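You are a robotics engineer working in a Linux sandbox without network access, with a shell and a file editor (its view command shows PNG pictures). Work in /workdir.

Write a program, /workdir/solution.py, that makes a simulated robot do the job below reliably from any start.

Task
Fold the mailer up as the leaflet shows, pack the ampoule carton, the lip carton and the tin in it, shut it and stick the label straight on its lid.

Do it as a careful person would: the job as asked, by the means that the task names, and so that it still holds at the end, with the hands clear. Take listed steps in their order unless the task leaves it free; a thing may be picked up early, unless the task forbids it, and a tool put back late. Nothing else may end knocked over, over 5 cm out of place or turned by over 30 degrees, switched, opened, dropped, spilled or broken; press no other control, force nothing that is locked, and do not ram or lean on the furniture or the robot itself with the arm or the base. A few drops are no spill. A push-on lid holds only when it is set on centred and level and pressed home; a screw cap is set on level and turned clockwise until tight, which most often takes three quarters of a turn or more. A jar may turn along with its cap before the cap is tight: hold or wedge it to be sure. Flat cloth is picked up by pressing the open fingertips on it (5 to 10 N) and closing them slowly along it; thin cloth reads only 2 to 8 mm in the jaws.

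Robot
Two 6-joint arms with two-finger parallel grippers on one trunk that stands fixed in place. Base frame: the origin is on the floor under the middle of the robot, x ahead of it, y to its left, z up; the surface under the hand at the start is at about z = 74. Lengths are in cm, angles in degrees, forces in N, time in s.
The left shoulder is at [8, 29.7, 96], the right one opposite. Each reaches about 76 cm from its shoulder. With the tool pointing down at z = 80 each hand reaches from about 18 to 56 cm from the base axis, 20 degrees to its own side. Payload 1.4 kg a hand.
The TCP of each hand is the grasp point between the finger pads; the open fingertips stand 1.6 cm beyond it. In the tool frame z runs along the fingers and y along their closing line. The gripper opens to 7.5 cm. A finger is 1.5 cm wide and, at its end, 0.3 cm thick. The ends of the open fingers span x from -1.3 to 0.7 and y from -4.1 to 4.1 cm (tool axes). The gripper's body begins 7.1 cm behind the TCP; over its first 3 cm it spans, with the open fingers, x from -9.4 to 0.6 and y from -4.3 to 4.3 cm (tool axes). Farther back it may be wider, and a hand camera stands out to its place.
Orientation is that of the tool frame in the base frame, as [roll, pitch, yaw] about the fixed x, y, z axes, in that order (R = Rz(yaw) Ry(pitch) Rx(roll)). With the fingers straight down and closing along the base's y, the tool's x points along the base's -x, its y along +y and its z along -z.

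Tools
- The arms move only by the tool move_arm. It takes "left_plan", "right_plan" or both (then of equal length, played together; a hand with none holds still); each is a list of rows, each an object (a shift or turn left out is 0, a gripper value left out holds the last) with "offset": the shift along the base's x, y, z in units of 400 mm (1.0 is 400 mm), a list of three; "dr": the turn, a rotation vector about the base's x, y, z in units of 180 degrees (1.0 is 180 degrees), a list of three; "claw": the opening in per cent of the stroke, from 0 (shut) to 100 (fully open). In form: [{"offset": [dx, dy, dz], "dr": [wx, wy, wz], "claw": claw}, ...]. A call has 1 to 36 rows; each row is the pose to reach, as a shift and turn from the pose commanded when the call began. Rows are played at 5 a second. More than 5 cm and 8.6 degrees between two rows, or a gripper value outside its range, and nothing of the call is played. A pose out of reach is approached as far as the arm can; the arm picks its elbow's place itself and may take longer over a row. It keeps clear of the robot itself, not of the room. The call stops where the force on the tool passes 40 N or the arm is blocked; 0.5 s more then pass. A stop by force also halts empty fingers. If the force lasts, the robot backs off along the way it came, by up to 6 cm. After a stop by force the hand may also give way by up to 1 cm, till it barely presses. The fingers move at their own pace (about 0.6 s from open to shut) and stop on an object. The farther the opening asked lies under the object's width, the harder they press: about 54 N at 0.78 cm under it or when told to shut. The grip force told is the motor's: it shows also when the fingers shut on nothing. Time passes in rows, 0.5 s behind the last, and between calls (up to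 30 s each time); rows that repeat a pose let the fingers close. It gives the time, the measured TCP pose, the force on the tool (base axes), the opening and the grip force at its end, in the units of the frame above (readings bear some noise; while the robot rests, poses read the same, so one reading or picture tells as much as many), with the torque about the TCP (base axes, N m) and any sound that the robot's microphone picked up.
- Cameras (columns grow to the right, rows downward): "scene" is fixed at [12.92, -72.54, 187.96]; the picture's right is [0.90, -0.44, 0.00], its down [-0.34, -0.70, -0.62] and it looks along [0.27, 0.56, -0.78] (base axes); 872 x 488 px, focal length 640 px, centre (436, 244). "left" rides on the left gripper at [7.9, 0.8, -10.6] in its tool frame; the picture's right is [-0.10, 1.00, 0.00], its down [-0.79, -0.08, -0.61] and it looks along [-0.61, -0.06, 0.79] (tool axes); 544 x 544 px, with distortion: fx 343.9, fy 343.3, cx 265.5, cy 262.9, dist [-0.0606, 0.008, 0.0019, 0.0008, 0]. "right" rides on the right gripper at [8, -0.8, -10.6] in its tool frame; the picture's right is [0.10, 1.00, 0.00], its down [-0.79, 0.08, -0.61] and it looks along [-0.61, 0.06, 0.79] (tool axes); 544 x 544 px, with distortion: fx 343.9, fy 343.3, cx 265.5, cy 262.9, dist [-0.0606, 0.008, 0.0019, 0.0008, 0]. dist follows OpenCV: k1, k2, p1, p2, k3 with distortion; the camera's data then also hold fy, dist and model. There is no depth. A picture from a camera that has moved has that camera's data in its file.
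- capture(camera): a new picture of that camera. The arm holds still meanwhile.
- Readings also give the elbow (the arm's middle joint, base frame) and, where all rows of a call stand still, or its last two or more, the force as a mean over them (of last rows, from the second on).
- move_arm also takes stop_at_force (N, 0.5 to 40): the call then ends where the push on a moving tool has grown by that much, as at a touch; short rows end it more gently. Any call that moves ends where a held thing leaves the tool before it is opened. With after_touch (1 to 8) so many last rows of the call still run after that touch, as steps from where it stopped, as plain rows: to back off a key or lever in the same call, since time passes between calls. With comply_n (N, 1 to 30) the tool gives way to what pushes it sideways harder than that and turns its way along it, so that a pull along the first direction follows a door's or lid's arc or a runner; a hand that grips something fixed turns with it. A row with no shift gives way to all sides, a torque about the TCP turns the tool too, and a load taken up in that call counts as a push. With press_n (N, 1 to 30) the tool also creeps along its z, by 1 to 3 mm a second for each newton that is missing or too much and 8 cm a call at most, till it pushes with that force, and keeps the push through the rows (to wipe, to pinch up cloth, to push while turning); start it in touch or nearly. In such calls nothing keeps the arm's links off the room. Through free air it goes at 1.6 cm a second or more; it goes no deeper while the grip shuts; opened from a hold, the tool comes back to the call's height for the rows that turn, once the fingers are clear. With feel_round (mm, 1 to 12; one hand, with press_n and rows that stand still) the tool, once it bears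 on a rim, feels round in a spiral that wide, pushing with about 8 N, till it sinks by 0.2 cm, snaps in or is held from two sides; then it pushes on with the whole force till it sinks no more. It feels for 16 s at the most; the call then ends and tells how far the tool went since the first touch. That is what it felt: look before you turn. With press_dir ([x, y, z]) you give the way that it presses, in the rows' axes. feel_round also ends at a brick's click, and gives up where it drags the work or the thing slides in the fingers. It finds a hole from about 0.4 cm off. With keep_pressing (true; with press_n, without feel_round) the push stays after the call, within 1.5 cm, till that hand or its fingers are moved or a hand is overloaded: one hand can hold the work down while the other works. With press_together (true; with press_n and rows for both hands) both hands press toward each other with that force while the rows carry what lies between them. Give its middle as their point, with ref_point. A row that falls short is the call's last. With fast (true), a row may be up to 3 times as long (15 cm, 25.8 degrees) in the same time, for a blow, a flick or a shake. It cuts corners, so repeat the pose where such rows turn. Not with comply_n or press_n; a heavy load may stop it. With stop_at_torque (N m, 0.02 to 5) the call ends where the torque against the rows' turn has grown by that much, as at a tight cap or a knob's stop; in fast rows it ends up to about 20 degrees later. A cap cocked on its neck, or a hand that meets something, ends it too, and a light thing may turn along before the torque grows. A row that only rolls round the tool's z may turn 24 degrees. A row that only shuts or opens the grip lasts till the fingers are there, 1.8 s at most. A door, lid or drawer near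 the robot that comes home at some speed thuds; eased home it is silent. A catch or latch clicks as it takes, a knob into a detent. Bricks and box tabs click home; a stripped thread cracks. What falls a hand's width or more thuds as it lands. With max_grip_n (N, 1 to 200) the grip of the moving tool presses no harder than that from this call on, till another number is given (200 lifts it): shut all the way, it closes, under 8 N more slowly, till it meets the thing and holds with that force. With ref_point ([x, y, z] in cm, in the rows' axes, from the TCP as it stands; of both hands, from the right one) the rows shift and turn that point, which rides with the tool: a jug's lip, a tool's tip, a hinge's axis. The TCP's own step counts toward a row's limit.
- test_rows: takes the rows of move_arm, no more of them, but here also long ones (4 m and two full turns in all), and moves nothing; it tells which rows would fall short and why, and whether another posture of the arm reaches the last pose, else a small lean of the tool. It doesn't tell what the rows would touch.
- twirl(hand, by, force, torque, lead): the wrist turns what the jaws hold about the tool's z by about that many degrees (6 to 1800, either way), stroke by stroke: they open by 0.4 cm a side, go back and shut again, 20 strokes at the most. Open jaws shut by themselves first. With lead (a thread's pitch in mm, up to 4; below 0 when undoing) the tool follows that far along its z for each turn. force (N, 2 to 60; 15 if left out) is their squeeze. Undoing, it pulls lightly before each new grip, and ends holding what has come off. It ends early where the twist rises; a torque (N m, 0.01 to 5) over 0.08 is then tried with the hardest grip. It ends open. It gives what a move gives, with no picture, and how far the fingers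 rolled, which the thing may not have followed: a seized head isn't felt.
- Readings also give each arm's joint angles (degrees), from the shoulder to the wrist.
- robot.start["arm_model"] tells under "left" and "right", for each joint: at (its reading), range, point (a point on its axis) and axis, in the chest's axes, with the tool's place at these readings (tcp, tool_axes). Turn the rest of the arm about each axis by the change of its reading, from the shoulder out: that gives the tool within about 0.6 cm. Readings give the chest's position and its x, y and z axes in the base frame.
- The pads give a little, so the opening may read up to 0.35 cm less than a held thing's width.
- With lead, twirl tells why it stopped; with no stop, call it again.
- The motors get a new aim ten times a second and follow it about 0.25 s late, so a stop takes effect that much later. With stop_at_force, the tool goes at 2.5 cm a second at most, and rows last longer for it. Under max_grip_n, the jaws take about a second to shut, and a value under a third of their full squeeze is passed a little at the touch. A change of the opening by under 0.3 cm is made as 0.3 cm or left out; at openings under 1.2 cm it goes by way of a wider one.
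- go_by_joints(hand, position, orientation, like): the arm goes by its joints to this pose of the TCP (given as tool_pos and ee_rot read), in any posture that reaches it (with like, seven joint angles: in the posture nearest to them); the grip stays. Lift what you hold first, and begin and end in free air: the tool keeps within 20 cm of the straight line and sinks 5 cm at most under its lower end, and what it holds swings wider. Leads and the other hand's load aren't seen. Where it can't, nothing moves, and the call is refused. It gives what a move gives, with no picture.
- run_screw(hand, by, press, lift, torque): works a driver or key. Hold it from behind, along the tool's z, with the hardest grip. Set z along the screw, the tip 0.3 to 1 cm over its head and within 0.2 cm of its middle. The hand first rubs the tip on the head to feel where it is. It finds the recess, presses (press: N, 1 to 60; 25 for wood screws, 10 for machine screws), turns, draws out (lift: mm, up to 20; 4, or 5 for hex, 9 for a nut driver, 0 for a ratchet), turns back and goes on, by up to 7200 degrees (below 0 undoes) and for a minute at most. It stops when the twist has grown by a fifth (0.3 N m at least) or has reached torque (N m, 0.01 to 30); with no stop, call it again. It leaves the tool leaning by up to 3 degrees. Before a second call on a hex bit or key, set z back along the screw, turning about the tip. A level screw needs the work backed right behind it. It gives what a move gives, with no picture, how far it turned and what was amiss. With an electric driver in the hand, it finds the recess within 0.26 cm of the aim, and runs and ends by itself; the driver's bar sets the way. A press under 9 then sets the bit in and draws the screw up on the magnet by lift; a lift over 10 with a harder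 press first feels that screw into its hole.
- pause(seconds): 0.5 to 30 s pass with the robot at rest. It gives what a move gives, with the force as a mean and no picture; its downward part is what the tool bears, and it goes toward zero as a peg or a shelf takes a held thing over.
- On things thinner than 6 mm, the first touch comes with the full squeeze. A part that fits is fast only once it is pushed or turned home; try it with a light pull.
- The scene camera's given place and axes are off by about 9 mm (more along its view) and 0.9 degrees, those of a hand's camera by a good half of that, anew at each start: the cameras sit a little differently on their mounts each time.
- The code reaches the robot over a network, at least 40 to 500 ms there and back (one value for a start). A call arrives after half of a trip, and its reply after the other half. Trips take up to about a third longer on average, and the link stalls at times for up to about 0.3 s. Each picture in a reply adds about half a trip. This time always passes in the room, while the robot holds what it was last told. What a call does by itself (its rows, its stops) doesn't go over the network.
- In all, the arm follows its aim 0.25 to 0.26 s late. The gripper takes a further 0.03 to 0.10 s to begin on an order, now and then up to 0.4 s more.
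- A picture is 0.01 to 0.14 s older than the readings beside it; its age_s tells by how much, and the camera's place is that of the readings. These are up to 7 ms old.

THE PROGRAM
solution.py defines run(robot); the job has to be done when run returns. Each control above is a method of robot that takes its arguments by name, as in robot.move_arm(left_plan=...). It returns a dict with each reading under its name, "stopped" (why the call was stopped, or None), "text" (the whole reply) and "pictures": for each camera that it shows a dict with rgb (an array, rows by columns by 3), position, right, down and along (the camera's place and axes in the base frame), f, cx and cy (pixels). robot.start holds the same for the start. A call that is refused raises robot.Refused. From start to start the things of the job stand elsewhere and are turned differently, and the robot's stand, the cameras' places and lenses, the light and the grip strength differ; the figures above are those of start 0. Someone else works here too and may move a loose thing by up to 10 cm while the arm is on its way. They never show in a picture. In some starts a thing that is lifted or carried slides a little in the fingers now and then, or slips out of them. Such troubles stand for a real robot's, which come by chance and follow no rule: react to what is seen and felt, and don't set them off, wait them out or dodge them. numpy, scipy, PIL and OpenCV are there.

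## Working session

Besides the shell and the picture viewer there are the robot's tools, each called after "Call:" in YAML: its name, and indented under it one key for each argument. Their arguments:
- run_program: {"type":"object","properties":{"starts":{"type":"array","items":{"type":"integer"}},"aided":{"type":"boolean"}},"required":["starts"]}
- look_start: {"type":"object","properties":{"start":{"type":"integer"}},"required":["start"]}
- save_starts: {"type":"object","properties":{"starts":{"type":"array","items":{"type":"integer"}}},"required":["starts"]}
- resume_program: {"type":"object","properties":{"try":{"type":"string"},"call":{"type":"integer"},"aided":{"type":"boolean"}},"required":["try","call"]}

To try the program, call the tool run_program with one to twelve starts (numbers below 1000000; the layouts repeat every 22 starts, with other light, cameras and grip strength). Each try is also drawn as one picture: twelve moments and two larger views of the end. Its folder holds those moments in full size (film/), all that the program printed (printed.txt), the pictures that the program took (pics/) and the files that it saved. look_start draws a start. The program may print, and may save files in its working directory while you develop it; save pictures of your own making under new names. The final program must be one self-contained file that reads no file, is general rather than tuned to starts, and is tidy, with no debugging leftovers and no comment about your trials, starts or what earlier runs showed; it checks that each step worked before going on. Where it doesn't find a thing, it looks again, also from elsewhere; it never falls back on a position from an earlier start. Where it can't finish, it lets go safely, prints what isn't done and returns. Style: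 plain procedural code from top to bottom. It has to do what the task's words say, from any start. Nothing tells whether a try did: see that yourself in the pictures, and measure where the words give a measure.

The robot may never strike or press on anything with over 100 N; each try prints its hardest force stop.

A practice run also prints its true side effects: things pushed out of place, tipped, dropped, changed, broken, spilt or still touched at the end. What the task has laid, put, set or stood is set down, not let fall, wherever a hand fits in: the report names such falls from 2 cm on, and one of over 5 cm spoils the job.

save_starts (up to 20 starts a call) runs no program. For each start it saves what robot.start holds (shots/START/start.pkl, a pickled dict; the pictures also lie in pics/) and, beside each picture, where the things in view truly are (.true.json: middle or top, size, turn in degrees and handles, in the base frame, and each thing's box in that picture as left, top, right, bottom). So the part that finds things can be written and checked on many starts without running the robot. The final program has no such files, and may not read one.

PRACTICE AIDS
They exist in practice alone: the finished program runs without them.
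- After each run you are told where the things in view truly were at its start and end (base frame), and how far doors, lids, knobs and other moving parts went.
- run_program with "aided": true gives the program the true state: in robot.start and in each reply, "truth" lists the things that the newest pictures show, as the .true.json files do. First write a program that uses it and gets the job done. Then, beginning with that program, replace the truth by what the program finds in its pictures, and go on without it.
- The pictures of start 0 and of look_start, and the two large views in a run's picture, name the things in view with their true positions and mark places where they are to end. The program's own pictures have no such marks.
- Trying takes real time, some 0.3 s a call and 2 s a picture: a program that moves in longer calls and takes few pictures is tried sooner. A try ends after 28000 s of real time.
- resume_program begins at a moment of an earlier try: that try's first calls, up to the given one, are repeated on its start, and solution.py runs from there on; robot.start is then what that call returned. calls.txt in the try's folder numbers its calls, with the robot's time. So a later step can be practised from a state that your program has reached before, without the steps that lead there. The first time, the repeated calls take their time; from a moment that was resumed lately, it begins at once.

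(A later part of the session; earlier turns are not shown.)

Call:
run_program:
  starts: [2,12,15,20,10,11,4,14]
  aided: true

```text
start 2: the program ran to its end; ended at 186 s after 89 calls; force stops 0; side effects: gift is still touched; picture: runs/067_start2/film.png
truly, at the start (base frame, cm): mailer middle [33.9, -6.2, 74.1], turned -92.0 degrees; ampoule carton middle [49.5, 28.5, 75.2], turned -88.0 degrees; mailer inside top [34.3, -6.2, 74.3], turned -92.0 degrees; lip carton middle [31.5, 28.5, 75.2], turned -88.0 degrees; tin middle [38.8, 28.5, 75.2], turned -90.0 degrees; label middle [41.7, -43.3, 81.5], turned -69.0 degrees; mailer front wall middle [24.9, -5.9, 74.1], turned to 0.0 degrees (shut 90.0, open 0.0); mailer right front ear middle [24.6, -18.4, 74.1], turned to -0.0 degrees (shut 90.0, open 0.0); mailer left inner wall middle [34.7, 15.0, 74.1], turned to 0.0 degrees (shut 90.0, open 0.0); mailer left wall top middle [34.5, 11.3, 74.1], turned to 0.0 degrees (shut 90.0, open 0.0); mailer right outer wall middle [33.4, -19.9, 74.1], turned to -0.0 degrees (shut 90.0, open 0.0); mailer left front ear middle [25.5, 6.6, 74.1], turned to -0.0 degrees (shut 90.0, open 0.0); mailer left outer wall middle [34.4, 7.6, 74.1], turned to -0.0 degrees (shut 90.0, open 0.0); mailer back wall middle [43.0, -6.5, 74.1], turned to -0.0 degrees (shut 90.0, open 0.0); mailer right wall top middle [33.3, -23.6, 74.1], turned to 0.0 degrees (shut 90.0, open 0.0); mailer right back ear middle [42.4, -19.0, 74.1], turned to 0.0 degrees (shut 90.0, open 0.0)
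truly, at the end (base frame, cm): mailer middle [34.3, -6.4, 74.1], turned -92.0 degrees; ampoule carton middle [49.5, 28.5, 75.2], turned -88.0 degrees; mailer inside top [34.7, -6.4, 74.3], turned -92.0 degrees; lip carton middle [31.5, 28.5, 75.2], turned -88.0 degrees; tin middle [38.8, 28.5, 75.2], turned -90.0 degrees; label middle [41.7, -43.3, 81.5], turned -69.0 degrees; mailer back wall middle [43.4, -6.6, 74.1], turned to 0.0 degrees (shut 90.0, open 0.0); mailer left back ear middle [43.6, 5.9, 74.2], turned to 0.0 degrees (shut 90.0, open 0.0); mailer front wall middle [25.3, -6.1, 74.2], turned to 0.0 degrees (shut 90.0, open 0.0); mailer left outer wall middle [34.7, 7.4, 74.2], turned to 0.2 degrees (shut 90.0, open 0.0); mailer lid middle [52.2, -6.9, 74.2], turned to -0.0 degrees (shut 90.0, open 0.0); mailer right back ear middle [42.8, -19.1, 74.2], turned to 0.0 degrees (shut 90.0, open 0.0); mailer right outer wall middle [33.9, -20.1, 74.2], turned to 0.0 degrees (shut 90.0, open 0.0); mailer right front ear middle [25.0, -18.6, 74.2], turned to -0.0 degrees (shut 90.0, open 0.0); mailer left wall top middle [34.8, 11.1, 74.2], turned to 0.1 degrees (shut 90.0, open 0.0); mailer left front ear middle [25.8, 6.4, 74.2], turned to -0.0 degrees (shut 90.0, open 0.0)
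truly, parts that move: mailer front wall turns from 90 (shut) to 0 (open) degrees: 0 at the start, 0 to 0.1 on the way, 0 at the end; mailer right front ear turns from 90 (shut) to 0 (open) degrees: -0 at the start, -0 to -0 on the way, -0 at the end; mailer left inner wall turns from 90 (shut) to 0 (open) degrees: 0 at the start, 0 to 0 on the way, -0 at the end; mailer left wall top turns from 90 (shut) to 0 (open) degrees: 0 at the start, 0 to 0.1 on the way, 0.1 at the end; mailer right outer wall turns from 90 (shut) to 0 (open) degrees: -0 at the start, -0 to -0 on the way, 0 at the end; mailer left front ear turns from 90 (shut) to 0 (open) degrees: -0 at the start, -0 to -0 on the way, -0 at the end; mailer left outer wall turns from 90 (shut) to 0 (open) degrees: -0 at the start, -0 to 0.3 on the way, 0.2 at the end; mailer back wall turns from 90 (shut) to 0 (open) degrees: -0 at the start, -0 to -0 on the way, 0 at the end

start 12: the program ran to its end; ended at 34 s after 20 calls; force stops 0; side effects: none; picture: runs/067_start12/film.png
truly, at the start (base frame, cm): mailer middle [47.5, 3.6, 74.1], turned -51.0 degrees; ampoule carton middle [58.2, 39.4, 75.2], turned -93.0 degrees; mailer inside top [47.8, 3.8, 74.3], turned -51.0 degrees; lip carton middle [40.3, 41.0, 75.2], turned -93.0 degrees; tin middle [47.6, 40.3, 75.2], turned -95.0 degrees; label middle [55.8, -28.7, 81.5], turned -79.0 degrees; mailer front wall middle [40.5, -2.1, 74.1], turned to 0.0 degrees (shut 90.0, open 0.0); mailer left front ear middle [32.7, 7.6, 74.1], turned to -0.0 degrees (shut 90.0, open 0.0); mailer right front ear middle [48.5, -11.8, 74.1], turned to -0.0 degrees (shut 90.0, open 0.0); mailer left outer wall middle [38.9, 14.2, 74.1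], turned to -0.0 degrees (shut 90.0, open 0.0); mailer left wall top middle [36.5, 17.1, 74.1], turned to -0.0 degrees (shut 90.0, open 0.0); mailer left inner wall middle [34.2, 20.0, 74.1], turned to 0.0 degrees (shut 90.0, open 0.0); mailer right outer wall middle [56.2, -7.1, 74.1], turned to -0.0 degrees (shut 90.0, open 0.0); mailer left back ear middle [46.6, 18.9, 74.1], turned to 0.0 degrees (shut 90.0, open 0.0); mailer back wall middle [54.6, 9.3, 74.1], turned to -0.0 degrees (shut 90.0, open 0.0); mailer right wall top middle [58.6, -10.0, 74.1], turned to 0.0 degrees (shut 90.0, open 0.0)
truly, at the end (base frame, cm): mailer middle [47.5, 3.6, 74.1], turned -51.0 degrees; ampoule carton middle [58.2, 39.4, 75.2], turned -93.0 degrees; mailer inside top [47.8, 3.8, 74.3], turned -51.0 degrees; lip carton middle [40.3, 41.0, 75.2], turned -93.0 degrees; tin middle [47.6, 40.3, 75.2], turned -95.0 degrees; label middle [55.8, -28.7, 81.5], turned -79.0 degrees; mailer left inner wall middle [34.2, 20.0, 74.1], turned to 0.0 degrees (shut 90.0, open 0.0); mailer left wall top middle [36.5, 17.1, 74.1], turned to -0.0 degrees (shut 90.0, open 0.0); mailer left outer wall middle [38.9, 14.2, 74.1], turned to -0.0 degrees (shut 90.0, open 0.0); mailer left back ear middle [46.6, 18.9, 74.1], turned to 0.0 degrees (shut 90.0, open 0.0); mailer left front ear middle [32.7, 7.6, 74.1], turned to -0.0 degrees (shut 90.0, open 0.0); mailer right front ear middle [48.5, -11.8, 74.1], turned to -0.0 degrees (shut 90.0, open 0.0); mailer left lid wing middle [54.0, 24.0, 74.1], turned to 0.0 degrees (shut 90.0, open 0.0); mailer front wall middle [40.5, -2.1, 74.1], turned to 0.0 degrees (shut 90.0, open 0.0); label feeder middle [60.0, -27.9, 77.7], turned -79.0 degrees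; mailer back wall middle [54.6, 9.3, 74.1], turned to -0.0 degrees (shut 90.0, open 0.0)
truly, parts that move: mailer front wall turns from 90 (shut) to 0 (open) degrees: 0 at the start, 0 to 0 on the way, 0 at the end; mailer left front ear turns from 90 (shut) to 0 (open) degrees: -0 at the start, -0 to -0 on the way, -0 at the end; mailer right front ear turns from 90 (shut) to 0 (open) degrees: -0 at the start, -0 to -0 on the way, -0 at the end; mailer left outer wall turns from 90 (shut) to 0 (open) degrees: -0 at the start, -0 to -0 on the way, -0 at the end; mailer left wall top turns from 90 (shut) to 0 (open) degrees: -0 at the start, -0 to -0 on the way, -0 at the end; mailer left inner wall turns from 90 (shut) to 0 (open) degrees: 0 at the start, 0 to 0 on the way, 0 at the end; mailer right outer wall turns from 90 (shut) to 0 (open) degrees: -0 at the start, -0 to -0 on the way, -0 at the end; mailer left back ear turns from 90 (shut) to 0 (open) degrees: 0 at the start, 0 to 0 on the way, 0 at the end

start 15: the program ran to its end; ended at 34 s after 20 calls; force stops 0; side effects: none; picture: runs/067_start15/film.png
truly, at the start (base frame, cm): mailer middle [39.1, -0.8, 74.1], turned -144.0 degrees; ampoule carton middle [49.5, 33.5, 75.2], turned -88.0 degrees; mailer inside top [39.3, -1.1, 74.3], turned -144.0 degrees; lip carton middle [31.5, 33.5, 75.2], turned -88.0 degrees; tin middle [38.8, 33.5, 75.2], turned -90.0 degrees; label middle [41.0, -38.1, 81.5], turned -79.0 degrees; label feeder middle [45.2, -37.3, 77.7], turned -79.0 degrees; goods tray middle [42.0, 33.5, 74.6], turned -90.0 degrees; mailer right lid wing middle [40.2, -22.2, 74.1], turned to 0.0 degrees (shut 90.0, open 0.0); mailer left front ear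 middle [43.9, 13.8, 74.1], turned to -0.0 degrees (shut 90.0, open 0.0); mailer front wall middle [33.7, 6.5, 74.1], turned to 0.0 degrees (shut 90.0, open 0.0); mailer right back ear middle [34.2, -15.4, 74.1], turned to 0.0 degrees (shut 90.0, open 0.0); mailer right inner wall middle [22.0, -13.3, 74.1], turned to 0.0 degrees (shut 90.0, open 0.0); mailer left outer wall middle [50.2, 7.3, 74.1], turned to -0.0 degrees (shut 90.0, open 0.0); mailer right front ear middle [23.7, -1.0, 74.1], turned to -0.0 degrees (shut 90.0, open 0.0); mailer right wall top middle [24.9, -11.1, 74.1], turned to 0.0 degrees (shut 90.0, open 0.0)
truly, at the end (base frame, cm): mailer middle [39.1, -0.8, 74.1], turned -144.0 degrees; ampoule carton middle [49.5, 33.5, 75.2], turned -88.0 degrees; mailer inside top [39.3, -1.1, 74.3], turned -144.0 degrees; lip carton middle [31.5, 33.5, 75.2], turned -88.0 degrees; tin middle [38.8, 33.5, 75.2], turned -90.0 degrees; label middle [41.0, -38.1, 81.5], turned -79.0 degrees; mailer right lid wing middle [40.2, -22.2, 74.1], turned to 0.0 degrees (shut 90.0, open 0.0); mailer right back ear middle [34.2, -15.4, 74.1], turned to 0.0 degrees (shut 90.0, open 0.0); label feeder middle [45.2, -37.3, 77.7], turned -79.0 degrees; mailer left front ear middle [43.9, 13.8, 74.1], turned to -0.0 degrees (shut 90.0, open 0.0); goods tray middle [42.0, 33.5, 74.6], turned -90.0 degrees; mailer lid middle [49.6, -15.3, 74.1], turned to -0.0 degrees (shut 90.0, open 0.0); mailer right outer wall middle [28.0, -8.9, 74.1], turned to -0.0 degrees (shut 90.0, open 0.0); mailer back wall middle [44.4, -8.1, 74.1], turned to -0.0 degrees (shut 90.0, open 0.0); mailer right wall top middle [24.9, -11.1, 74.1], turned to 0.0 degrees (shut 90.0, open 0.0);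 mailer front wall middle [33.7, 6.5, 74.1], turned to 0.0 degrees (shut 90.0, open 0.0)
truly, parts that move: mailer right lid wing turns from 90 (shut) to 0 (open) degrees: 0 at the start, 0 to 0 on the way, 0 at the end; mailer left front ear turns from 90 (shut) to 0 (open) degrees: -0 at the start, -0 to -0 on the way, -0 at the end; mailer front wall turns from 90 (shut) to 0 (open) degrees: 0 at the start, 0 to 0 on the way, 0 at the end; mailer right back ear turns from 90 (shut) to 0 (open) degrees: 0 at the start, 0 to 0 on the way, 0 at the end; mailer right inner wall turns from 90 (shut) to 0 (open) degrees: 0 at the start, 0 to 0 on the way, 0 at the end; mailer left outer wall turns from 90 (shut) to 0 (open) degrees: -0 at the start, -0 to -0 on the way, -0 at the end; mailer right front ear turns from 90 (shut) to 0 (open) degrees: -0 at the start, -0 to -0 on the way, -0 at the end; mailer right wall top turns from 90 (shut) to 0 (open) degrees: 0 at the start, 0 to 0 on the way, 0 at the end

start 20: the program ran to its end; ended at 208 s after 93 calls; force stops 0; side effects: none; picture: runs/067_start20/film.png
truly, at the start (base frame, cm): mailer middle [47.5, 1.1, 74.1], turned 9.0 degrees; ampoule carton middle [54.5, 43.5, 75.2], turned -88.0 degrees; mailer inside top [47.5, 1.5, 74.3], turned 9.0 degrees; lip carton middle [36.5, 43.5, 75.2], turned -88.0 degrees; tin middle [43.8, 43.5, 75.2], turned -90.0 degrees; label middle [45.9, -29.1, 81.5], turned -95.0 degrees; mailer left inner wall middle [26.6, -2.2, 74.1], turned to 0.0 degrees (shut 90.0, open 0.0); mailer left wall top middle [30.3, -1.6, 74.1], turned to 0.0 degrees (shut 90.0, open 0.0); mailer left outer wall middle [34.0, -1.1, 74.1], turned to -0.0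 degrees (shut 90.0, open 0.0); mailer left front ear middle [36.6, -9.7, 74.1], turned to -0.0 degrees (shut 90.0, open 0.0); mailer left back ear middle [33.8, 7.9, 74.1], turned to 0.0 degrees (shut 90.0, open 0.0); mailer left lid wing middle [33.1, 17.0, 74.1], turned to 0.0 degrees (shut 90.0, open 0.0); mailer front wall middle [49.0, -7.8, 74.1], turned to 0.0 degrees (shut 90.0, open 0.0); mailer back wall middle [46.1, 10.1, 74.1], turned to -0.0 degrees (shut 90.0, open 0.0); mailer lid middle [44.7, 18.8, 74.1], turned to -0.0 degrees (shut 90.0, open 0.0); goods tray middle [47.0, 43.5, 74.6], turned -90.0 degrees
truly, at the end (base frame, cm): mailer middle [39.5, 3.8, 74.2], turned -71.0 degrees; ampoule carton middle [54.5, 43.5, 75.2], turned -88.0 degrees; mailer inside top [39.9, 3.9, 74.3], turned -71.0 degrees; lip carton middle [36.5, 43.5, 75.2], turned -88.0 degrees; tin middle [43.8, 43.5, 75.2], turned -90.0 degrees; label middle [45.9, -29.1, 81.5], turned -95.0 degrees; mailer left outer wall middle [34.9, 16.7, 74.2], turned to 0.1 degrees (shut 90.0, open 0.0); mailer right front ear middle [35.3, -11.0, 74.2], turned to 0.1 degrees (shut 90.0, open 0.0); mailer left wall top middle [33.7, 20.3, 74.2], turned to -0.1 degrees (shut 90.0, open 0.0); mailer left front ear middle [26.9, 12.6, 74.2], turned to 0.5 degrees (shut 90.0, open 0.0); mailer left inner wall middle [32.4, 23.7, 74.2], turned to -0.0 degrees (shut 90.0, open 0.0); mailer left back ear middle [43.7, 18.5, 74.2], turned to 0.4 degrees (shut 90.0, open 0.0); mailer right outer wall middle [44.1, -9.2, 74.2], turned to 0.0 degrees (shut 90.0, open 0.0); mailer right wall top middle [45.3, -12.7, 74.2], turned to 0.0 degrees (shut 90.0, open 0.0); mailer right inner wall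 middle [46.5, -16.2, 74.2], turned to 0.0 degrees (shut 90.0, open 0.0); mailer front wall middle [31.0, 0.8, 74.2], turned to 0.2 degrees (shut 90.0, open 0.0)
truly, parts that move: mailer left inner wall turns from 90 (shut) to 0 (open) degrees: 0 at the start, 0 to 0 on the way, -0 at the end; mailer left wall top turns from 90 (shut) to 0 (open) degrees: 0 at the start, -0.1 to 0 on the way, -0.1 at the end; mailer left outer wall turns from 90 (shut) to 0 (open) degrees: -0 at the start, -0 to 0.1 on the way, 0.1 at the end; mailer left front ear turns from 90 (shut) to 0 (open) degrees: -0 at the start, -0 to 0.5 on the way, 0.5 at the end; mailer left back ear turns from 90 (shut) to 0 (open) degrees: 0 at the start, 0 to 0.4 on the way, 0.4 at the end; mailer left lid wing turns from 90 (shut) to 0 (open) degrees: 0 at the start, 0 to 0.4 on the way, 0.4 at the end; mailer front wall turns from 90 (shut) to 0 (open) degrees: 0 at the start, 0 to 0.2 on the way, 0.2 at the end; mailer back wall turns from 90 (shut) to 0 (open) degrees: -0 at the start, -0 to -0 on the way, 0 at the end

start 10: the program ran to its end; ended at 33 s after 20 calls; force stops 0; side effects: none; picture: runs/067_start10/film.png
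truly, at the start (base frame, cm): mailer middle [41.5, 10.0, 74.1], turned 138.0 degrees; ampoule carton middle [49.7, 43.6, 75.2], turned -85.0 degrees; mailer inside top [41.2, 9.7, 74.3], turned 138.0 degrees; lip carton middle [31.7, 42.7, 75.2], turned -85.0 degrees; tin middle [39.0, 43.0, 75.2], turned -87.0 degrees; label middle [41.8, -27.6, 81.5], turned -81.0 degrees; label feeder middle [46.1, -27.0, 77.7], turned -81.0 degrees; mailer right front ear middle [38.3, 25.0, 74.1], turned to -0.0 degrees (shut 90.0, open 0.0); mailer right inner wall middle [25.9, 24.3, 74.1], turned to 0.0 degrees (shut 90.0, open 0.0); mailer right wall top middle [28.6, 21.8, 74.1], turned to 0.0 degrees (shut 90.0, open 0.0); mailer right outer wall middle [31.3, 19.3, 74.1], turned to -0.0 degrees (shut 90.0, open 0.0); goods tray middle [42.2, 43.2, 74.6], turned -87.0 degrees; mailer right back ear middle [26.2, 11.9, 74.1], turned to 0.0 degrees (shut 90.0, open 0.0); mailer front wall middle [47.6, 16.7, 74.1], turned to 0.0 degrees (shut 90.0, open 0.0); mailer left lid wing middle [38.0, -11.1, 74.1], turned to 0.0 degrees (shut 90.0, open 0.0); mailer tuck flap middle [23.6, -9.5, 74.1], turned to -0.0 degrees (shut 90.0, open 0.0)
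truly, at the end (base frame, cm): mailer middle [41.5, 10.0, 74.1], turned 138.0 degrees; ampoule carton middle [49.7, 43.6, 75.2], turned -85.0 degrees; mailer inside top [41.2, 9.7, 74.3], turned 138.0 degrees; lip carton middle [31.7, 42.7, 75.2], turned -85.0 degrees; tin middle [39.0, 43.0, 75.2], turned -87.0 degrees; label middle [41.8, -27.6, 81.5], turned -81.0 degrees; label feeder middle [46.1, -27.0, 77.7], turned -81.0 degrees; mailer right outer wall middle [31.3, 19.3, 74.1], turned to -0.0 degrees (shut 90.0, open 0.0); mailer right front ear middle [38.3, 25.0, 74.1], turned to -0.0 degrees (shut 90.0, open 0.0); mailer right wall top middle [28.6, 21.8, 74.1], turned to 0.0 degrees (shut 90.0, open 0.0); mailer right inner wall middle [25.9, 24.3, 74.1], turned to 0.0 degrees (shut 90.0, open 0.0); mailer left lid wing middle [38.0, -11.1, 74.1], turned to 0.0 degrees (shut 90.0, open 0.0); mailer right back ear middle [26.2, 11.9, 74.1], turned to 0.0 degrees (shut 90.0, open 0.0); mailer front wall middle [47.6, 16.7, 74.1], turned to 0.0 degrees (shut 90.0, open 0.0); mailer tuck flap middle [23.6, -9.5, 74.1], turned to -0.0 degrees (shut 90.0, open 0.0); mailer back wall middle [35.4, 3.3, 74.1], turned to -0.0 degrees (shut 90.0, open 0.0)
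truly, parts that move: mailer right front ear turns from 90 (shut) to 0 (open) degrees: -0 at the start, -0 to -0 on the way, -0 at the end; mailer right inner wall turns from 90 (shut) to 0 (open) degrees: 0 at the start, 0 to 0 on the way, 0 at the end; mailer right wall top turns from 90 (shut) to 0 (open) degrees: 0 at the start, 0 to 0 on the way, 0 at the end; mailer right outer wall turns from 90 (shut) to 0 (open) degrees: -0 at the start, -0 to -0 on the way, -0 at the end; mailer right back ear turns from 90 (shut) to 0 (open) degrees: 0 at the start, 0 to 0 on the way, 0 at the end; mailer front wall turns from 90 (shut) to 0 (open) degrees: 0 at the start, 0 to 0 on the way, 0 at the end; mailer left lid wing turns from 90 (shut) to 0 (open) degrees: 0 at the start, 0 to 0 on the way, 0 at the end; mailer tuck flap turns from 90 (shut) to 0 (open) degrees: -0 at the start, -0 to -0 on the way, -0 at the end

start 11: the program ran to its end; ended at 169 s after 93 calls; force stops 0; side effects: none; picture: runs/067_start11/film.png
truly, at the start (base frame, cm): mailer middle [47.5, 4.0, 74.1], turned 141.0 degrees; ampoule carton middle [37.2, 31.7, 75.2], turned 149.0 degrees; mailer inside top [47.3, 3.7, 74.3], turned 141.0 degrees; lip carton middle [46.8, 46.8, 75.2], turned 149.0 degrees; tin middle [42.9, 40.7, 75.2], turned 147.0 degrees; label middle [47.3, -34.1, 81.5], turned -83.0 degrees; mailer right inner wall middle [31.0, 17.3, 74.1], turned to 0.0 degrees (shut 90.0, open 0.0); mailer right wall top middle [33.9, 15.0, 74.1], turned to 0.0 degrees (shut 90.0, open 0.0); label feeder middle [51.5, -33.5, 77.7], turned -83.0 degrees; mailer right outer wall middle [36.8, 12.6, 74.1], turned to -0.0 degrees (shut 90.0, open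 0.0); mailer right front ear middle [43.3, 18.8, 74.1], turned to -0.0 degrees (shut 90.0, open 0.0); goods tray middle [41.2, 38.0, 74.6], turned 147.0 degrees; mailer tuck flap middle [31.0, -16.6, 74.1], turned to -0.0 degrees (shut 90.0, open 0.0); mailer right back ear middle [32.2, 4.9, 74.1], turned to 0.0 degrees (shut 90.0, open 0.0); mailer left lid wing middle [45.5, -17.3, 74.1], turned to 0.0 degrees (shut 90.0, open 0.0); mailer lid middle [36.3, -10.0, 74.1], turned to -0.0 degrees (shut 90.0, open 0.0)
truly, at the end (base frame, cm): mailer middle [38.2, -4.3, 74.2], turned -105.0 degrees; ampoule carton middle [37.2, 31.7, 75.2], turned 149.0 degrees; mailer inside top [38.6, -4.4, 74.3], turned -105.0 degrees; lip carton middle [46.8, 46.8, 75.2], turned 149.0 degrees; tin middle [42.9, 40.7, 75.2], turned 147.0 degrees; label middle [47.3, -34.1, 81.5], turned -83.0 degrees; mailer right outer wall middle [34.7, -17.5, 74.2], turned to 0.1 degrees (shut 90.0, open 0.0); mailer right wall top middle [33.7, -21.2, 74.2], turned to -0.0 degrees (shut 90.0, open 0.0); mailer right front ear middle [26.4, -14.1, 74.2], turned to 0.4 degrees (shut 90.0, open 0.0); mailer left front ear middle [32.8, 10.1, 74.2], turned to 0.4 degrees (shut 90.0, open 0.0); mailer right inner wall middle [32.8, -24.7, 74.2], turned to -0.0 degrees (shut 90.0, open 0.0); mailer right back ear middle [43.6, -18.6, 74.2], turned to 0.5 degrees (shut 90.0, open 0.0); mailer left wall top middle [42.7, 12.6, 74.1], turned to 0.0 degrees (shut 90.0, open 0.0); mailer left outer wall middle [41.7, 9.0, 74.2], turned to -0.0 degrees (shut 90.0, open 0.0); mailer left inner wall middle [43.6, 16.2, 74.2], turned to 0.0 degrees (shut 90.0, open 0.0); mailer front wall middle [29.5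, -1.9, 74.2], turned to 0.2 degrees (shut 90.0, open 0.0)
truly, parts that move: mailer right inner wall turns from 90 (shut) to 0 (open) degrees: 0 at the start, 0 to 0 on the way, -0 at the end; mailer right wall top turns from 90 (shut) to 0 (open) degrees: 0 at the start, 0 to 0 on the way, -0 at the end; mailer right outer wall turns from 90 (shut) to 0 (open) degrees: -0 at the start, -0 to 0.1 on the way, 0.1 at the end; mailer right front ear turns from 90 (shut) to 0 (open) degrees: -0 at the start, -0 to 0.4 on the way, 0.4 at the end; mailer tuck flap turns from 90 (shut) to 0 (open) degrees: -0 at the start, -0 to -0 on the way, -0 at the end; mailer right back ear turns from 90 (shut) to 0 (open) degrees: 0 at the start, 0 to 0.5 on the way, 0.5 at the end; mailer left lid wing turns from 90 (shut) to 0 (open) degrees: 0 at the start, 0 to 0.5 on the way, 0.5 at the end; mailer lid turns from 90 (shut) to 0 (open) degrees: -0 at the start, -0 to -0 on the way, 0 at the end

start 4: the program ran to its end; ended at 96 s after 54 calls; force stops 0; side effects: gift is still touched; picture: runs/067_start4/film.png
truly, at the start (base frame, cm): mailer middle [38.0, 5.7, 74.1], turned -65.0 degrees; ampoule carton middle [54.7, 38.7, 75.2], turned -90.0 degrees; mailer inside top [38.4, 5.9, 74.3], turned -65.0 degrees; lip carton middle [36.8, 39.3, 75.2], turned -90.0 degrees; tin middle [44.1, 39.0, 75.2], turned -92.0 degrees; label middle [47.1, -34.2, 81.5], turned -70.0 degrees; label feeder middle [51.2, -32.8, 77.7], turned -70.0 degrees; mailer left inner wall middle [29.0, 24.9, 74.1], turned to 0.0 degrees (shut 90.0, open 0.0); mailer left wall top middle [30.5, 21.5, 74.1], turned to 0.0 degrees (shut 90.0, open 0.0); mailer left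 outer wall middle [32.1, 18.2, 74.1], turned to -0.0 degrees (shut 90.0, open 0.0); mailer left back ear middle [40.7, 20.9, 74.1], turned to 0.0 degrees (shut 90.0, open 0.0); goods tray middle [47.3, 38.9, 74.6], turned -92.0 degrees; mailer left lid wing middle [49.2, 24.0, 74.1], turned to 0.0 degrees (shut 90.0, open 0.0); mailer left front ear middle [24.6, 13.2, 74.1], turned to -0.0 degrees (shut 90.0, open 0.0); mailer right front ear middle [35.4, -9.4, 74.1], turned to -0.0 degrees (shut 90.0, open 0.0); mailer right inner wall middle [47.1, -13.4, 74.1], turned to 0.0 degrees (shut 90.0, open 0.0)
truly, at the end (base frame, cm): mailer middle [39.1, 0.3, 74.1], turned -82.0 degrees; ampoule carton middle [54.7, 38.7, 75.2], turned -90.0 degrees; mailer inside top [39.5, 0.3, 74.3], turned -82.0 degrees; lip carton middle [36.8, 39.3, 75.2], turned -90.0 degrees; tin middle [44.1, 39.0, 75.2], turned -92.0 degrees; label middle [47.1, -34.2, 81.5], turned -70.0 degrees; mailer back wall middle [48.0, 1.5, 74.1], turned to 0.0 degrees (shut 90.0, open 0.0); mailer front wall middle [30.1, -1.0, 74.2], turned to 0.2 degrees (shut 90.0, open 0.0); mailer right front ear middle [31.9, -13.3, 74.2], turned to 0.0 degrees (shut 90.0, open 0.0); mailer right back ear middle [49.6, -10.9, 74.2], turned to 0.0 degrees (shut 90.0, open 0.0); mailer right outer wall middle [40.9, -13.4, 74.1], turned to 0.0 degrees (shut 90.0, open 0.0); mailer left back ear middle [46.2, 13.9, 74.2], turned to 0.1 degrees (shut 90.0, open 0.0); mailer lid middle [56.8, 2.7, 74.1], turned to -0.0 degrees (shut 90.0, open 0.0); mailer left outer wall middle [37.2, 13.9, 74.2], turned to 0.0 degrees (shut 90.0, open 0.0); mailer right wall top middle [41.4, -17.1, 74.2], turned to -0.0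 degrees (shut 90.0, open 0.0); mailer right lid wing middle [58.4, -8.9, 74.2], turned to 0.1 degrees (shut 90.0, open 0.0)
truly, parts that move: mailer left inner wall turns from 90 (shut) to 0 (open) degrees: 0 at the start, 0 to 0 on the way, 0 at the end; mailer left wall top turns from 90 (shut) to 0 (open) degrees: 0 at the start, 0 to 0 on the way, 0 at the end; mailer left outer wall turns from 90 (shut) to 0 (open) degrees: -0 at the start, -0 to -0 on the way, 0 at the end; mailer left back ear turns from 90 (shut) to 0 (open) degrees: 0 at the start, 0 to 0.1 on the way, 0.1 at the end; mailer left lid wing turns from 90 (shut) to 0 (open) degrees: 0 at the start, 0 to 0 on the way, 0 at the end; mailer left front ear turns from 90 (shut) to 0 (open) degrees: -0 at the start, -0 to -0 on the way, 0 at the end; mailer right front ear turns from 90 (shut) to 0 (open) degrees: -0 at the start, -0 to -0 on the way, 0 at the end; mailer right inner wall turns from 90 (shut) to 0 (open) degrees: 0 at the start, 0 to 0 on the way, 0 at the end

start 14: the program ran to its end; ended at 32 s after 16 calls; force stops 1, the hardest at 40 N; side effects: gift is still touched; picture: runs/067_start14/film.png
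truly, at the start (base frame, cm): mailer middle [34.9, -8.5, 74.1], turned -114.0 degrees; ampoule carton middle [49.5, 23.5, 75.2], turned -88.0 degrees; mailer inside top [35.2, -8.6, 74.3], turned -114.0 degrees; lip carton middle [31.5, 23.5, 75.2], turned -88.0 degrees; tin middle [38.8, 23.5, 75.2], turned -90.0 degrees; label middle [42.3, -46.7, 81.5], turned -100.0 degrees; mailer right outer wall middle [29.2, -21.0, 74.1], turned to -0.0 degrees (shut 90.0, open 0.0); mailer right front ear middle [21.6, -16.2, 74.1], turned to -0.0 degrees (shut 90.0, open 0.0); mailer front wall middle [26.6, -4.8, 74.1], turned to 0.0 degrees (shut 90.0, open 0.0); mailer right wall top middle [27.7, -24.4, 74.1], turned to 0.0 degrees (shut 90.0, open 0.0); mailer right back ear middle [37.9, -23.5, 74.1], turned to 0.0 degrees (shut 90.0, open 0.0); mailer back wall middle [43.1, -12.2, 74.1], turned to -0.0 degrees (shut 90.0, open 0.0); mailer left front ear middle [31.8, 6.6, 74.1], turned to -0.0 degrees (shut 90.0, open 0.0); mailer right inner wall middle [26.2, -27.8, 74.1], turned to 0.0 degrees (shut 90.0, open 0.0); goods tray middle [42.0, 23.5, 74.6], turned -90.0 degrees; mailer left inner wall middle [43.5, 10.9, 74.1], turned to 0.0 degrees (shut 90.0, open 0.0)
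truly, at the end (base frame, cm): mailer middle [35.1, -8.7, 74.1], turned -113.0 degrees; ampoule carton middle [49.5, 23.5, 75.2], turned -88.0 degrees; mailer inside top [35.5, -8.8, 74.3], turned -113.0 degrees; lip carton middle [31.5, 23.5, 75.2], turned -88.0 degrees; label middle [42.3, -46.7, 81.5], turned -100.0 degrees; mailer left outer wall middle [40.5, 4.0, 74.2], turned to 0.0 degrees (shut 90.0, open 0.0); mailer left wall top middle [42.0, 7.4, 74.2], turned to 0.1 degrees (shut 90.0, open 0.0); mailer left front ear middle [31.8, 6.3, 74.2], turned to 0.0 degrees (shut 90.0, open 0.0); mailer right outer wall middle [29.7, -21.3, 74.2], turned to 0.0 degrees (shut 90.0, open 0.0); mailer left inner wall middle [43.4, 10.8, 74.2], turned to -0.0 degrees (shut 90.0, open 0.0); mailer back wall middle [43.5, -12.2, 74.1], turned to -0.0 degrees (shut 90.0, open 0.0); mailer front wall middle [26.8, -5.1, 74.2], turned to 0.1 degrees (shut 90.0, open 0.0); mailer right back ear middle [38.4, -23.7, 74.2], turned to 0.0 degrees (shut 90.0, open 0.0); mailer right front ear middle [22.0, -16.7, 74.2], turned to 0.0 degrees (shut 90.0, open 0.0); mailer right wall top middle [28.3, -24.8, 74.2], turned to -0.0 degrees (shut 90.0, open 0.0); mailer left back ear middle [48.2, -0.6, 74.2], turned to 0.0 degrees (shut 90.0, open 0.0)
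truly, parts that move: mailer right outer wall turns from 90 (shut) to 0 (open) degrees: -0 at the start, -0 to -0 on the way, 0 at the end; mailer right front ear turns from 90 (shut) to 0 (open) degrees: -0 at the start, -0 to -0 on the way, 0 at the end; mailer front wall turns from 90 (shut) to 0 (open) degrees: 0 at the start, 0 to 0.1 on the way, 0.1 at the end; mailer right wall top turns from 90 (shut) to 0 (open) degrees: 0 at the start, 0 to 0 on the way, -0 at the end; mailer right back ear turns from 90 (shut) to 0 (open) degrees: 0 at the start, 0 to 0 on the way, 0 at the end; mailer back wall turns from 90 (shut) to 0 (open) degrees: -0 at the start, -0 to -0 on the way, -0 at the end; mailer left front ear turns from 90 (shut) to 0 (open) degrees: -0 at the start, -0 to -0 on the way, 0 at the end; mailer right inner wall turns from 90 (shut) to 0 (open) degrees: 0 at the start, 0 to 0 on the way, 0 at the end
```

```bash
cd /workdir; for d in runs/067_*; do echo "$d $(stat -c %y $d/film.png | cut -c12-19)"; grep -E '^(==|edge|FAILED|[A-G] |rest|   TEXT|PRINT|   fit . BAD|  choose|  TRAVEL)' $d/log.txt | cut -c1-170; done
```

```text
runs/067_start10 00:00:00
   fit r BAD sh 0.18 st 0.73 n252 cam 0.0 0.1 M 41.3 9.8 -222 (d -0.2 -0.2 -0.1)
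FAILED the label is not to be seen
runs/067_start11 00:00:00
edge 22.0 goal [ 37.3  -5.  -90. ]
FAILED the blank could not be laid straight
runs/067_start12 00:00:00
FAILED the label is not to be seen
runs/067_start14 00:00:00
edge 17.0 goal [ 37. -12. -90.]
   TEXT stopped in row 9 (left hand): the force on the tool passed its limit at 40  [] [-0.9, 0.3, 2.0] [1.7, -0.8, 0.1]
FAILED the hands were stopped while they moved the blank
runs/067_start15 00:00:00
FAILED the label is not to be seen
runs/067_start2 00:00:00
edge 17.0 goal [ 35.  -7. -90.]
== laid t=37.2
  TRAVEL right arrive room 0.6 margin 18 cloud 25.2 ball 36 row 6/16 at [31.  6.  8.] table 17.2 beam 0.6 arm 4.4
== held t=49.1
   TEXT  ["right hand out of reach, approached as far as the arm can: row 3 (row 3: the arm would meet the robot's body; short by 1.3 cm and 1.0 degrees)"] [0.8, 1.5, 19.
   TEXT  ['right hand out of reach, approached as far as the arm can: row 4 (row 4: the arm would meet the other arm; short by 0.5 cm and 0.0 degrees)'] [3.4, -0.1, 19.6]
B floor 6.80 edge 0.80   0.1(26.6)   0.1(47.3)   0.1(41.4) in -3.0 34.5,-6.3,-92 t0 
   TEXT  ["right hand out of reach, approached as far as the arm can: row 1 (row 1: the arm would meet the robot's body; short by 1.5 cm and 1.0 degrees)"] [4.2, -0.6, 18
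   TEXT  ["right hand out of reach, approached as far as the arm can: row 7 (row 7: the arm would meet the robot's body; short by 0.7 cm and 1.0 degrees)"] [3.8, 0.0, 18.
C floor 9.37 edge -0.80   0.1(30.7)   0.1(56.7)   0.1(73.6)   0.1(65.6) in 1.8 34.4,-6.3,-92 t0 
D floor 9.39 edge -0.80   0.1(54.0)   0.1(75.5)   0.1(66.5) in 1.9 34.4,-6.3,-92 t0 
   TEXT  ["right hand out of reach, approached as far as the arm can: row 7 (row 7: the arm would meet the robot's body; short by 1.0 cm and 2.0 degrees)"] [3.9, 0.7, 19.
   TEXT  ['right hand out of reach, approached as far as the arm can: row 2 (row 2: the arm would meet the other arm; short by 0.3 cm and 6.0 degrees)'] [4.2, 0.3, 19.0] 
E floor 9.90 edge -0.80   0.1(32.3)   0.1(38.5)   0.1(36.2) in 1.9 34.4,-6.3,-92 t0 
   TEXT  ["right hand out of reach, approached as far as the arm can: row 5 (row 5: the arm would meet the robot's body; short by 0.6 cm and 1.0 degrees)"] [3.6, 0.1, 19.
F floor 10.11 edge -0.80   0.1(83.7)   0.1(80.3)   0.1(73.9) in 2.5 34.4,-6.3,-92 t0 
G floor 10.11 edge -0.80   0.0(31.6)   0.0(54.5)   0.0(51.7) in 2.5 34.4,-6.3,-92 t0 
B floor 10.04 edge -0.80   0.0(70.6) in 2.5 34.4,-6.3,-92 t0 
C floor 10.13 edge -0.80   0.0(73.0) in 2.6 34.4,-6.3,-92 t0 
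D floor 10.15 edge -0.80   0.0(72.5) in 2.5 34.3,-6.4,-92 t0 
E floor 10.09 edge -0.80   0.0(36.8) in 2.3 34.3,-6.4,-92 t0 
F floor 10.16 edge -0.80   0.0(72.7) in 2.4 34.3,-6.4,-92 t0 
G floor 10.13 edge -0.80   0.0(50.5) in 2.4 34.3,-6.4,-92 t0 
== end t=186.4
runs/067_start20 00:00:00
edge 23.0 goal [ 38.3   4.  -90. ]
FAILED the blank could not be laid straight
runs/067_start4 00:00:00
edge 22.0 goal [ 38.3   0.  -90. ]
== laid t=84.2
   TEXT  ['left hand out of reach, approached as far as the arm can: row 6 (row 6: the arm would meet the other arm; short by 0.9 cm and 1.0 degrees)'] [2.5, -1.7, 18.7] 
   TEXT  ['left hand out of reach, approached as far as the arm can: row 1 (row 1: the arm would meet the other arm; short by 3.6 cm and 8.0 degrees)'] [0.9, 0.4, 17.8] [
FAILED a hand was stopped on its way
```

```bash
cd /workdir; grep -v 'cap ' runs/067_start2/log.txt | cut -c1-230 | sed -n 7,32p; echo; grep -vE 'cap |true_up' runs/067_start20/log.txt | cut -c1-150 | sed -n 7,70p
```

```text
edge 17.0 goal [ 35.  -7. -90.]
#15 drag l tip 12.1 0.8 1.7 err 0.1 -0.2 -0.3 F 1 0 2 g0.0 | 33.9,-6.2,-92 t0 
#15 drag r tip 8.0 0.7 1.8 err 0.0 -0.3 -0.2 F -0 -0 4 g0.0 | 33.9,-6.2,-92 t0 
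#16 drag l tip 11.4 2.3 0.8 err -0.1 -0.1 0.3 F 1 -1 -0 g0.0 | 34.5,-6.3,-92 t0 
#16 drag r tip 8.0 2.5 0.7 err -0.5 -0.7 0.2 F 0 -1 -4 g0.0 | 34.5,-6.3,-92 t0 
#17 drag l tip 11.4 2.3 9.6 err -0.1 -0.2 0.1 F 0 1 -2 g0.0 | 34.5,-6.3,-92 t0 
#17 drag r tip 8.0 3.0 9.6 err -0.5 -0.2 0.1 F -1 -1 -3 g0.0 | 34.5,-6.3,-92 t0 
   fit r ok sh 0.74 st 0.01 n787 cam 0.0 0.1 M 33.6 -6.5 -92 (d -0.9 -0.2 0.2)
   fit l ok sh 0.73 st 0.03 n686 cam 0.0 0.1 M 33.6 -6.5 -92 (d -0.9 -0.2 0.2)
== laid t=37.2
  TRAVEL right arrive room 0.6 margin 18 cloud 25.2 ball 36 row 6/16 at [31.  6.  8.] table 17.2 beam 0.6 arm 4.4
   fit l ok sh 0.61 st 0.01 n730 cam 0.5 0.4 M 33.7 -6.9 -92 (d -0.8 -0.6 -0.3)
#25 hold_down l tip -0.0 3.6 2.1 err -0.0 -0.2 -0.2 F 2 -2 3 g0.0 | 34.5,-6.3,-92 t0 
#26 hold_down l tip 0.3 3.5 -0.0 err 0.3 -0.3 -0.4 F 2 -2 20 g0.0 | 34.5,-6.3,-92 t0 
#27 run l tip 0.3 3.2 0.0 err 0.3 -0.6 -0.3 F 2 2 19 g0.0 | 34.5,-6.3,-92 t0 
   fit r ok sh 0.54 st 0.02 n612 cam 0.1 0.2 M 34.1 -7.0 -92 (d -0.4 -0.7 0.0)
== held t=49.1
   TEXT  ["right hand out of reach, approached as far as the arm can: row 3 (row 3: the arm would meet the robot's body; short by 1.3 cm and 1.0 degrees)"] [0.8, 1.5, 19.1] [-0.6, -0.2, 1.1]
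   TEXT  ['right hand out of reach, approached as far as the arm can: row 4 (row 4: the arm would meet the other arm; short by 0.5 cm and 0.0 degrees)'] [3.4, -0.1, 19.6] [-1.4, -0.5, -2.8]
B floor 6.80 edge 0.80   0.1(26.6)   0.1(47.3)   0.1(41.4) in -3.0 34.5,-6.3,-92 t0 
   TEXT  ["right hand out of reach, approached as far as the arm can: row 1 (row 1: the arm would meet the robot's body; short by 1.5 cm and 1.0 degrees)"] [4.2, -0.6, 18.3] [1.4, -1.2, 3.4]
   TEXT  ["right hand out of reach, approached as far as the arm can: row 7 (row 7: the arm would meet the robot's body; short by 0.7 cm and 1.0 degrees)"] [3.8, 0.0, 18.9] [-0.4, 3.5, 2.1]
C floor 9.37 edge -0.80   0.1(30.7)   0.1(56.7)   0.1(73.6)   0.1(65.6) in 1.8 34.4,-6.3,-92 t0 
D floor 9.39 edge -0.80   0.1(54.0)   0.1(75.5)   0.1(66.5) in 1.9 34.4,-6.3,-92 t0 
   TEXT  ["right hand out of reach, approached as far as the arm can: row 7 (row 7: the arm would meet the robot's body; short by 1.0 cm and 2.0 degrees)"] [3.9, 0.7, 19.0] [-0.1, -1.8, 2.1]
   TEXT  ['right hand out of reach, approached as far as the arm can: row 2 (row 2: the arm would meet the other arm; short by 0.3 cm and 6.0 degrees)'] [4.2, 0.3, 19.0] [-0.7, -2.9, -1.5]

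edge 23.0 goal [ 38.3   4.  -90. ]
#15 drag l tip 1.6 8.3 1.7 err 0.1 0.3 -0.3 F -1 -1 2 g0.0 | 47.5,1.1,9 t0 
#15 drag r tip 0.0 -9.2 1.8 err 0.0 -0.2 -0.2 F 3 -1 2 g0.0 | 47.5,1.1,9 t0 
#16 drag l tip 5.0 11.8 0.7 err 0.0 0.0 0.2 F 4 2 0 g0.0 | 40.9,3.4,-4 t0 
#16 drag r tip -12.2 -3.5 0.7 err 0.8 -0.3 0.2 F 2 -1 -2 g0.0 | 40.9,3.4,-4 t0 
#17 drag l tip 4.9 11.7 9.6 err -0.1 -0.1 0.1 F 1 0 -3 g0.0 | 40.9,3.4,-4 t0 
#17 drag r tip -13.0 -3.5 9.5 err -0.0 -0.3 -0.0 F -1 -0 -3 g0.0 | 40.9,3.4,-4 t0 
   fit l ok sh 0.77 st 0.01 n824 cam 0.0 0.1 M 40.3 3.2 -3 (d -0.6 -0.2 0.5)
   fit r ok sh 0.75 st 0.00 n568 cam 0.1 0.1 M 40.5 3.1 -4 (d -0.4 -0.3 0.4)
#24 drag l tip 4.6 8.1 1.7 err 0.1 0.1 -0.3 F 1 -0 3 g0.0 | 40.9,3.4,-4 t0 
#24 drag r tip -0.1 -9.0 1.9 err -0.1 0.0 -0.1 F -0 -0 4 g0.0 | 40.9,3.4,-4 t0 
#25 drag l tip 2.8 9.5 0.7 err 0.4 -0.4 0.2 F 1 0 -1 g0.0 | 40.5,4.1,-12 t0 
#25 drag r tip -5.7 -7.1 0.7 err 0.9 0.0 0.2 F 3 2 -4 g0.0 | 40.5,4.1,-12 t0 
#26 drag l tip 2.5 9.6 9.6 err 0.1 -0.4 0.1 F -5 -1 -3 g0.0 | 40.5,4.1,-12 t0 
#26 drag r tip -6.2 -7.4 9.5 err 0.4 -0.2 -0.0 F -1 -1 -2 g0.0 | 40.5,4.1,-12 t0 
   fit l ok sh 0.77 st 0.00 n834 cam 0.0 0.1 M 39.9 3.9 -12 (d -0.6 -0.2 0.1)
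   fit r ok sh 0.79 st 0.01 n540 cam 0.1 0.1 M 40.1 3.9 -12 (d -0.4 -0.2 0.0)
#33 drag l tip 4.7 8.3 1.7 err 0.2 0.3 -0.3 F 1 -1 4 g0.0 | 40.5,4.1,-12 t0 
#33 drag r tip 5.9 -9.0 1.9 err -0.1 0.0 -0.1 F 0 -0 2 g0.0 | 40.5,4.1,-12 t0 
#34 drag l tip 0.7 8.5 0.8 err 0.5 -0.3 0.3 F 2 1 -1 g0.0 | 40.2,3.4,-25 t0 
#34 drag r tip -2.1 -10.8 0.8 err 0.6 0.2 0.3 F 4 3 -4 g0.0 | 40.2,3.4,-25 t0 
#35 drag l tip 0.1 8.6 9.8 err -0.1 -0.2 0.3 F 1 -0 -3 g0.0 | 40.2,3.4,-25 t0 
#35 drag r tip -2.5 -11.1 9.7 err 0.3 -0.1 0.2 F -1 -1 -3 g0.0 | 40.2,3.4,-25 t0 
   fit l ok sh 0.72 st 0.01 n902 cam 0.0 0.1 M 39.7 3.1 334 (d -0.5 -0.3 -0.5)
   fit r ok sh 0.84 st 0.01 n610 cam 0.1 0.1 M 39.8 3.1 -25 (d -0.4 -0.3 -0.5)
#42 drag l tip 4.7 8.1 1.8 err 0.2 0.1 -0.2 F 0 -1 2 g0.0 | 40.2,3.4,-25 t0 
#42 drag r tip 6.0 -9.1 1.8 err 0.0 -0.1 -0.2 F 1 1 2 g0.0 | 40.2,3.4,-25 t0 
#43 drag l tip 1.9 8.8 0.7 err 0.7 -0.5 0.2 F 2 -0 -2 g0.0 | 40.2,3.3,-36 t0 
#43 drag r tip -0.9 -10.3 0.7 err 0.6 0.3 0.2 F -1 -2 -2 g0.0 | 40.2,3.3,-36 t0 
#44 drag l tip 1.4 8.9 9.6 err 0.1 -0.4 0.1 F -0 0 -3 g0.0 | 40.2,3.3,-36 t0 
#44 drag r tip -1.3 -10.9 9.3 err 0.2 -0.2 -0.2 F -2 -2 -3 g0.0 | 40.2,3.3,-36 t0 
   fit l ok sh 0.69 st 0.01 n1020 cam 0.0 0.1 M 39.7 3.1 -36 (d -0.5 -0.2 0.0)
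   fit r ok sh 0.84 st 0.01 n713 cam 0.1 0.0 M 39.8 3.0 -36 (d -0.4 -0.3 0.1)
#51 drag l tip 8.2 3.0 1.7 err 0.2 -0.0 -0.3 F 0 -0 2 g0.0 | 40.2,3.3,-36 t0 
#51 drag r tip 5.8 -9.1 1.8 err -0.2 -0.1 -0.2 F 1 -0 3 g0.0 | 40.2,3.3,-36 t0 
#52 drag l tip 7.8 5.6 0.7 err 0.3 -0.7 0.2 F -2 2 -4 g0.0 | 39.8,4.1,-46 t0 
#52 drag r tip 0.1 -10.4 0.7 err 0.7 0.3 0.2 F -1 -2 -2 g0.0 | 39.8,4.1,-46 t0 
#53 drag l tip 7.4 5.8 9.5 err -0.1 -0.4 -0.0 F 1 -1 -4 g0.0 | 39.8,4.1,-46 t0 
#53 drag r tip -0.2 -10.9 9.4 err 0.3 -0.1 -0.1 F 1 0 -4 g0.0 | 39.8,4.1,-46 t0 
   fit l ok sh 0.73 st 0.00 n1015 cam 0.0 0.1 M 39.2 3.9 -46 (d -0.6 -0.2 -0.4)
   fit r ok sh 0.85 st 0.01 n726 cam 0.1 0.1 M 39.3 3.8 -46 (d -0.5 -0.3 -0.4)
#60 drag l tip 8.2 3.0 1.8 err 0.2 -0.0 -0.2 F -1 1 4 g0.0 | 39.8,4.1,-46 t0 
#60 drag r tip 5.9 -3.0 1.9 err -0.1 -0.0 -0.1 F -1 -4 2 g0.0 | 39.8,4.1,-46 t0 
#61 drag l tip 6.6 4.8 0.8 err -0.5 -0.3 0.3 F -4 3 -3 g0.0 | 39.6,4.0,-50 t0 
#61 drag r tip 4.3 -4.9 0.7 err 0.7 0.7 0.2 F 1 1 -2 g0.0 | 39.6,4.0,-50 t0 
#62 drag l tip 6.8 4.8 9.7 err -0.4 -0.3 0.2 F -1 1 -3 g0.0 | 39.6,4.0,-50 t0 
#62 drag r tip 3.9 -5.8 9.6 err 0.2 -0.2 0.1 F 1 -1 -3 g0.0 | 39.6,4.0,-50 t0 
   fit l ok sh 0.72 st 0.01 n1034 cam 0.0 0.1 M 39.1 3.7 -50 (d -0.5 -0.3 -0.2)
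   fit r ok sh 0.85 st 0.01 n715 cam 0.0 0.1 M 39.1 3.7 -50 (d -0.5 -0.3 -0.1)
#69 drag l tip 8.2 3.1 1.8 err 0.2 0.1 -0.2 F -1 -0 5 g0.0 | 39.6,4.0,-50 t0 
#69 drag r tip 7.9 -2.3 1.9 err -0.1 -0.3 -0.2 F 0 1 2 g0.0 | 39.6,4.0,-50 t0 
#70 drag l tip 5.1 6.2 0.7 err 0.1 -0.8 0.2 F -0 -1 -3 g0.0 | 39.7,3.3,-59 t0 
#70 drag r tip 4.5 -6.7 0.7 err 0.4 0.4 0.2 F 0 -3 -2 g0.0 | 39.7,3.3,-59 t0 
#71 drag l tip 4.9 6.6 9.6 err -0.2 -0.4 0.1 F 4 -3 -2 g0.0 | 39.7,3.3,-59 t0 
#71 drag r tip 4.5 -7.3 9.4 err 0.4 -0.2 -0.1 F -1 -1 -5 g0.0 | 39.7,3.3,-59 t0 
   fit l ok sh 0.72 st 0.01 n956 cam 0.0 0.0 M 39.1 3.1 300 (d -0.6 -0.2 -0.5)
   fit r ok sh 0.84 st 0.01 n703 cam 0.0 0.1 M 39.2 3.1 -59 (d -0.5 -0.2 -0.5)
#78 drag l tip 8.2 0.8 1.8 err 0.2 -0.2 -0.2 F 2 0 3 g0.0 | 39.7,3.3,-59 t0 
#78 drag r tip 8.0 -2.1 1.9 err 0.0 -0.1 -0.1 F 0 -0 3 g0.0 | 39.7,3.3,-59 t0 
#79 drag l tip 7.1 4.4 0.9 err -0.5 -0.2 0.4 F -4 3 -3 g0.0 | 39.6,3.7,-67 t0 
#79 drag r tip 5.0 -5.3 0.7 err 0.4 0.8 0.2 F -0 2 -3 g0.0 | 39.6,3.7,-67 t0 
#80 drag l tip 7.4 4.2 9.5 err -0.3 -0.4 0.0 F -1 3 -4 g0.0 | 39.6,3.7,-67 t0 
#80 drag r tip 5.0 -6.1 9.6 err 0.4 0.0 0.0 F 0 -3 -3 g0.0 | 39.6,3.7,-67 t0 
   fit l ok sh 0.68 st 0.01 n964 cam 0.0 0.0 M 39.1 3.5 293 (d -0.5 -0.2 0.2)
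```

```bash
cd /workdir; python3 -c "
from PIL import Image
import glob
c=Image.new('RGB',(1280,800))
for i,f in enumerate([sorted(glob.glob('runs/067_start2/film/*'))[5],sorted(glob.glob('runs/067_start4/film/*'))[-1],sorted(glob.glob('runs/067_start14/film/*'))[-1],sorted(glob.glob('runs/067_start20/film/*'))[8]]):
    c.paste(Image.open(f).convert('RGB'),(640*(i%2),400*(i//2)))
c.save('v/a.png')"
```

```text
(no output)
```

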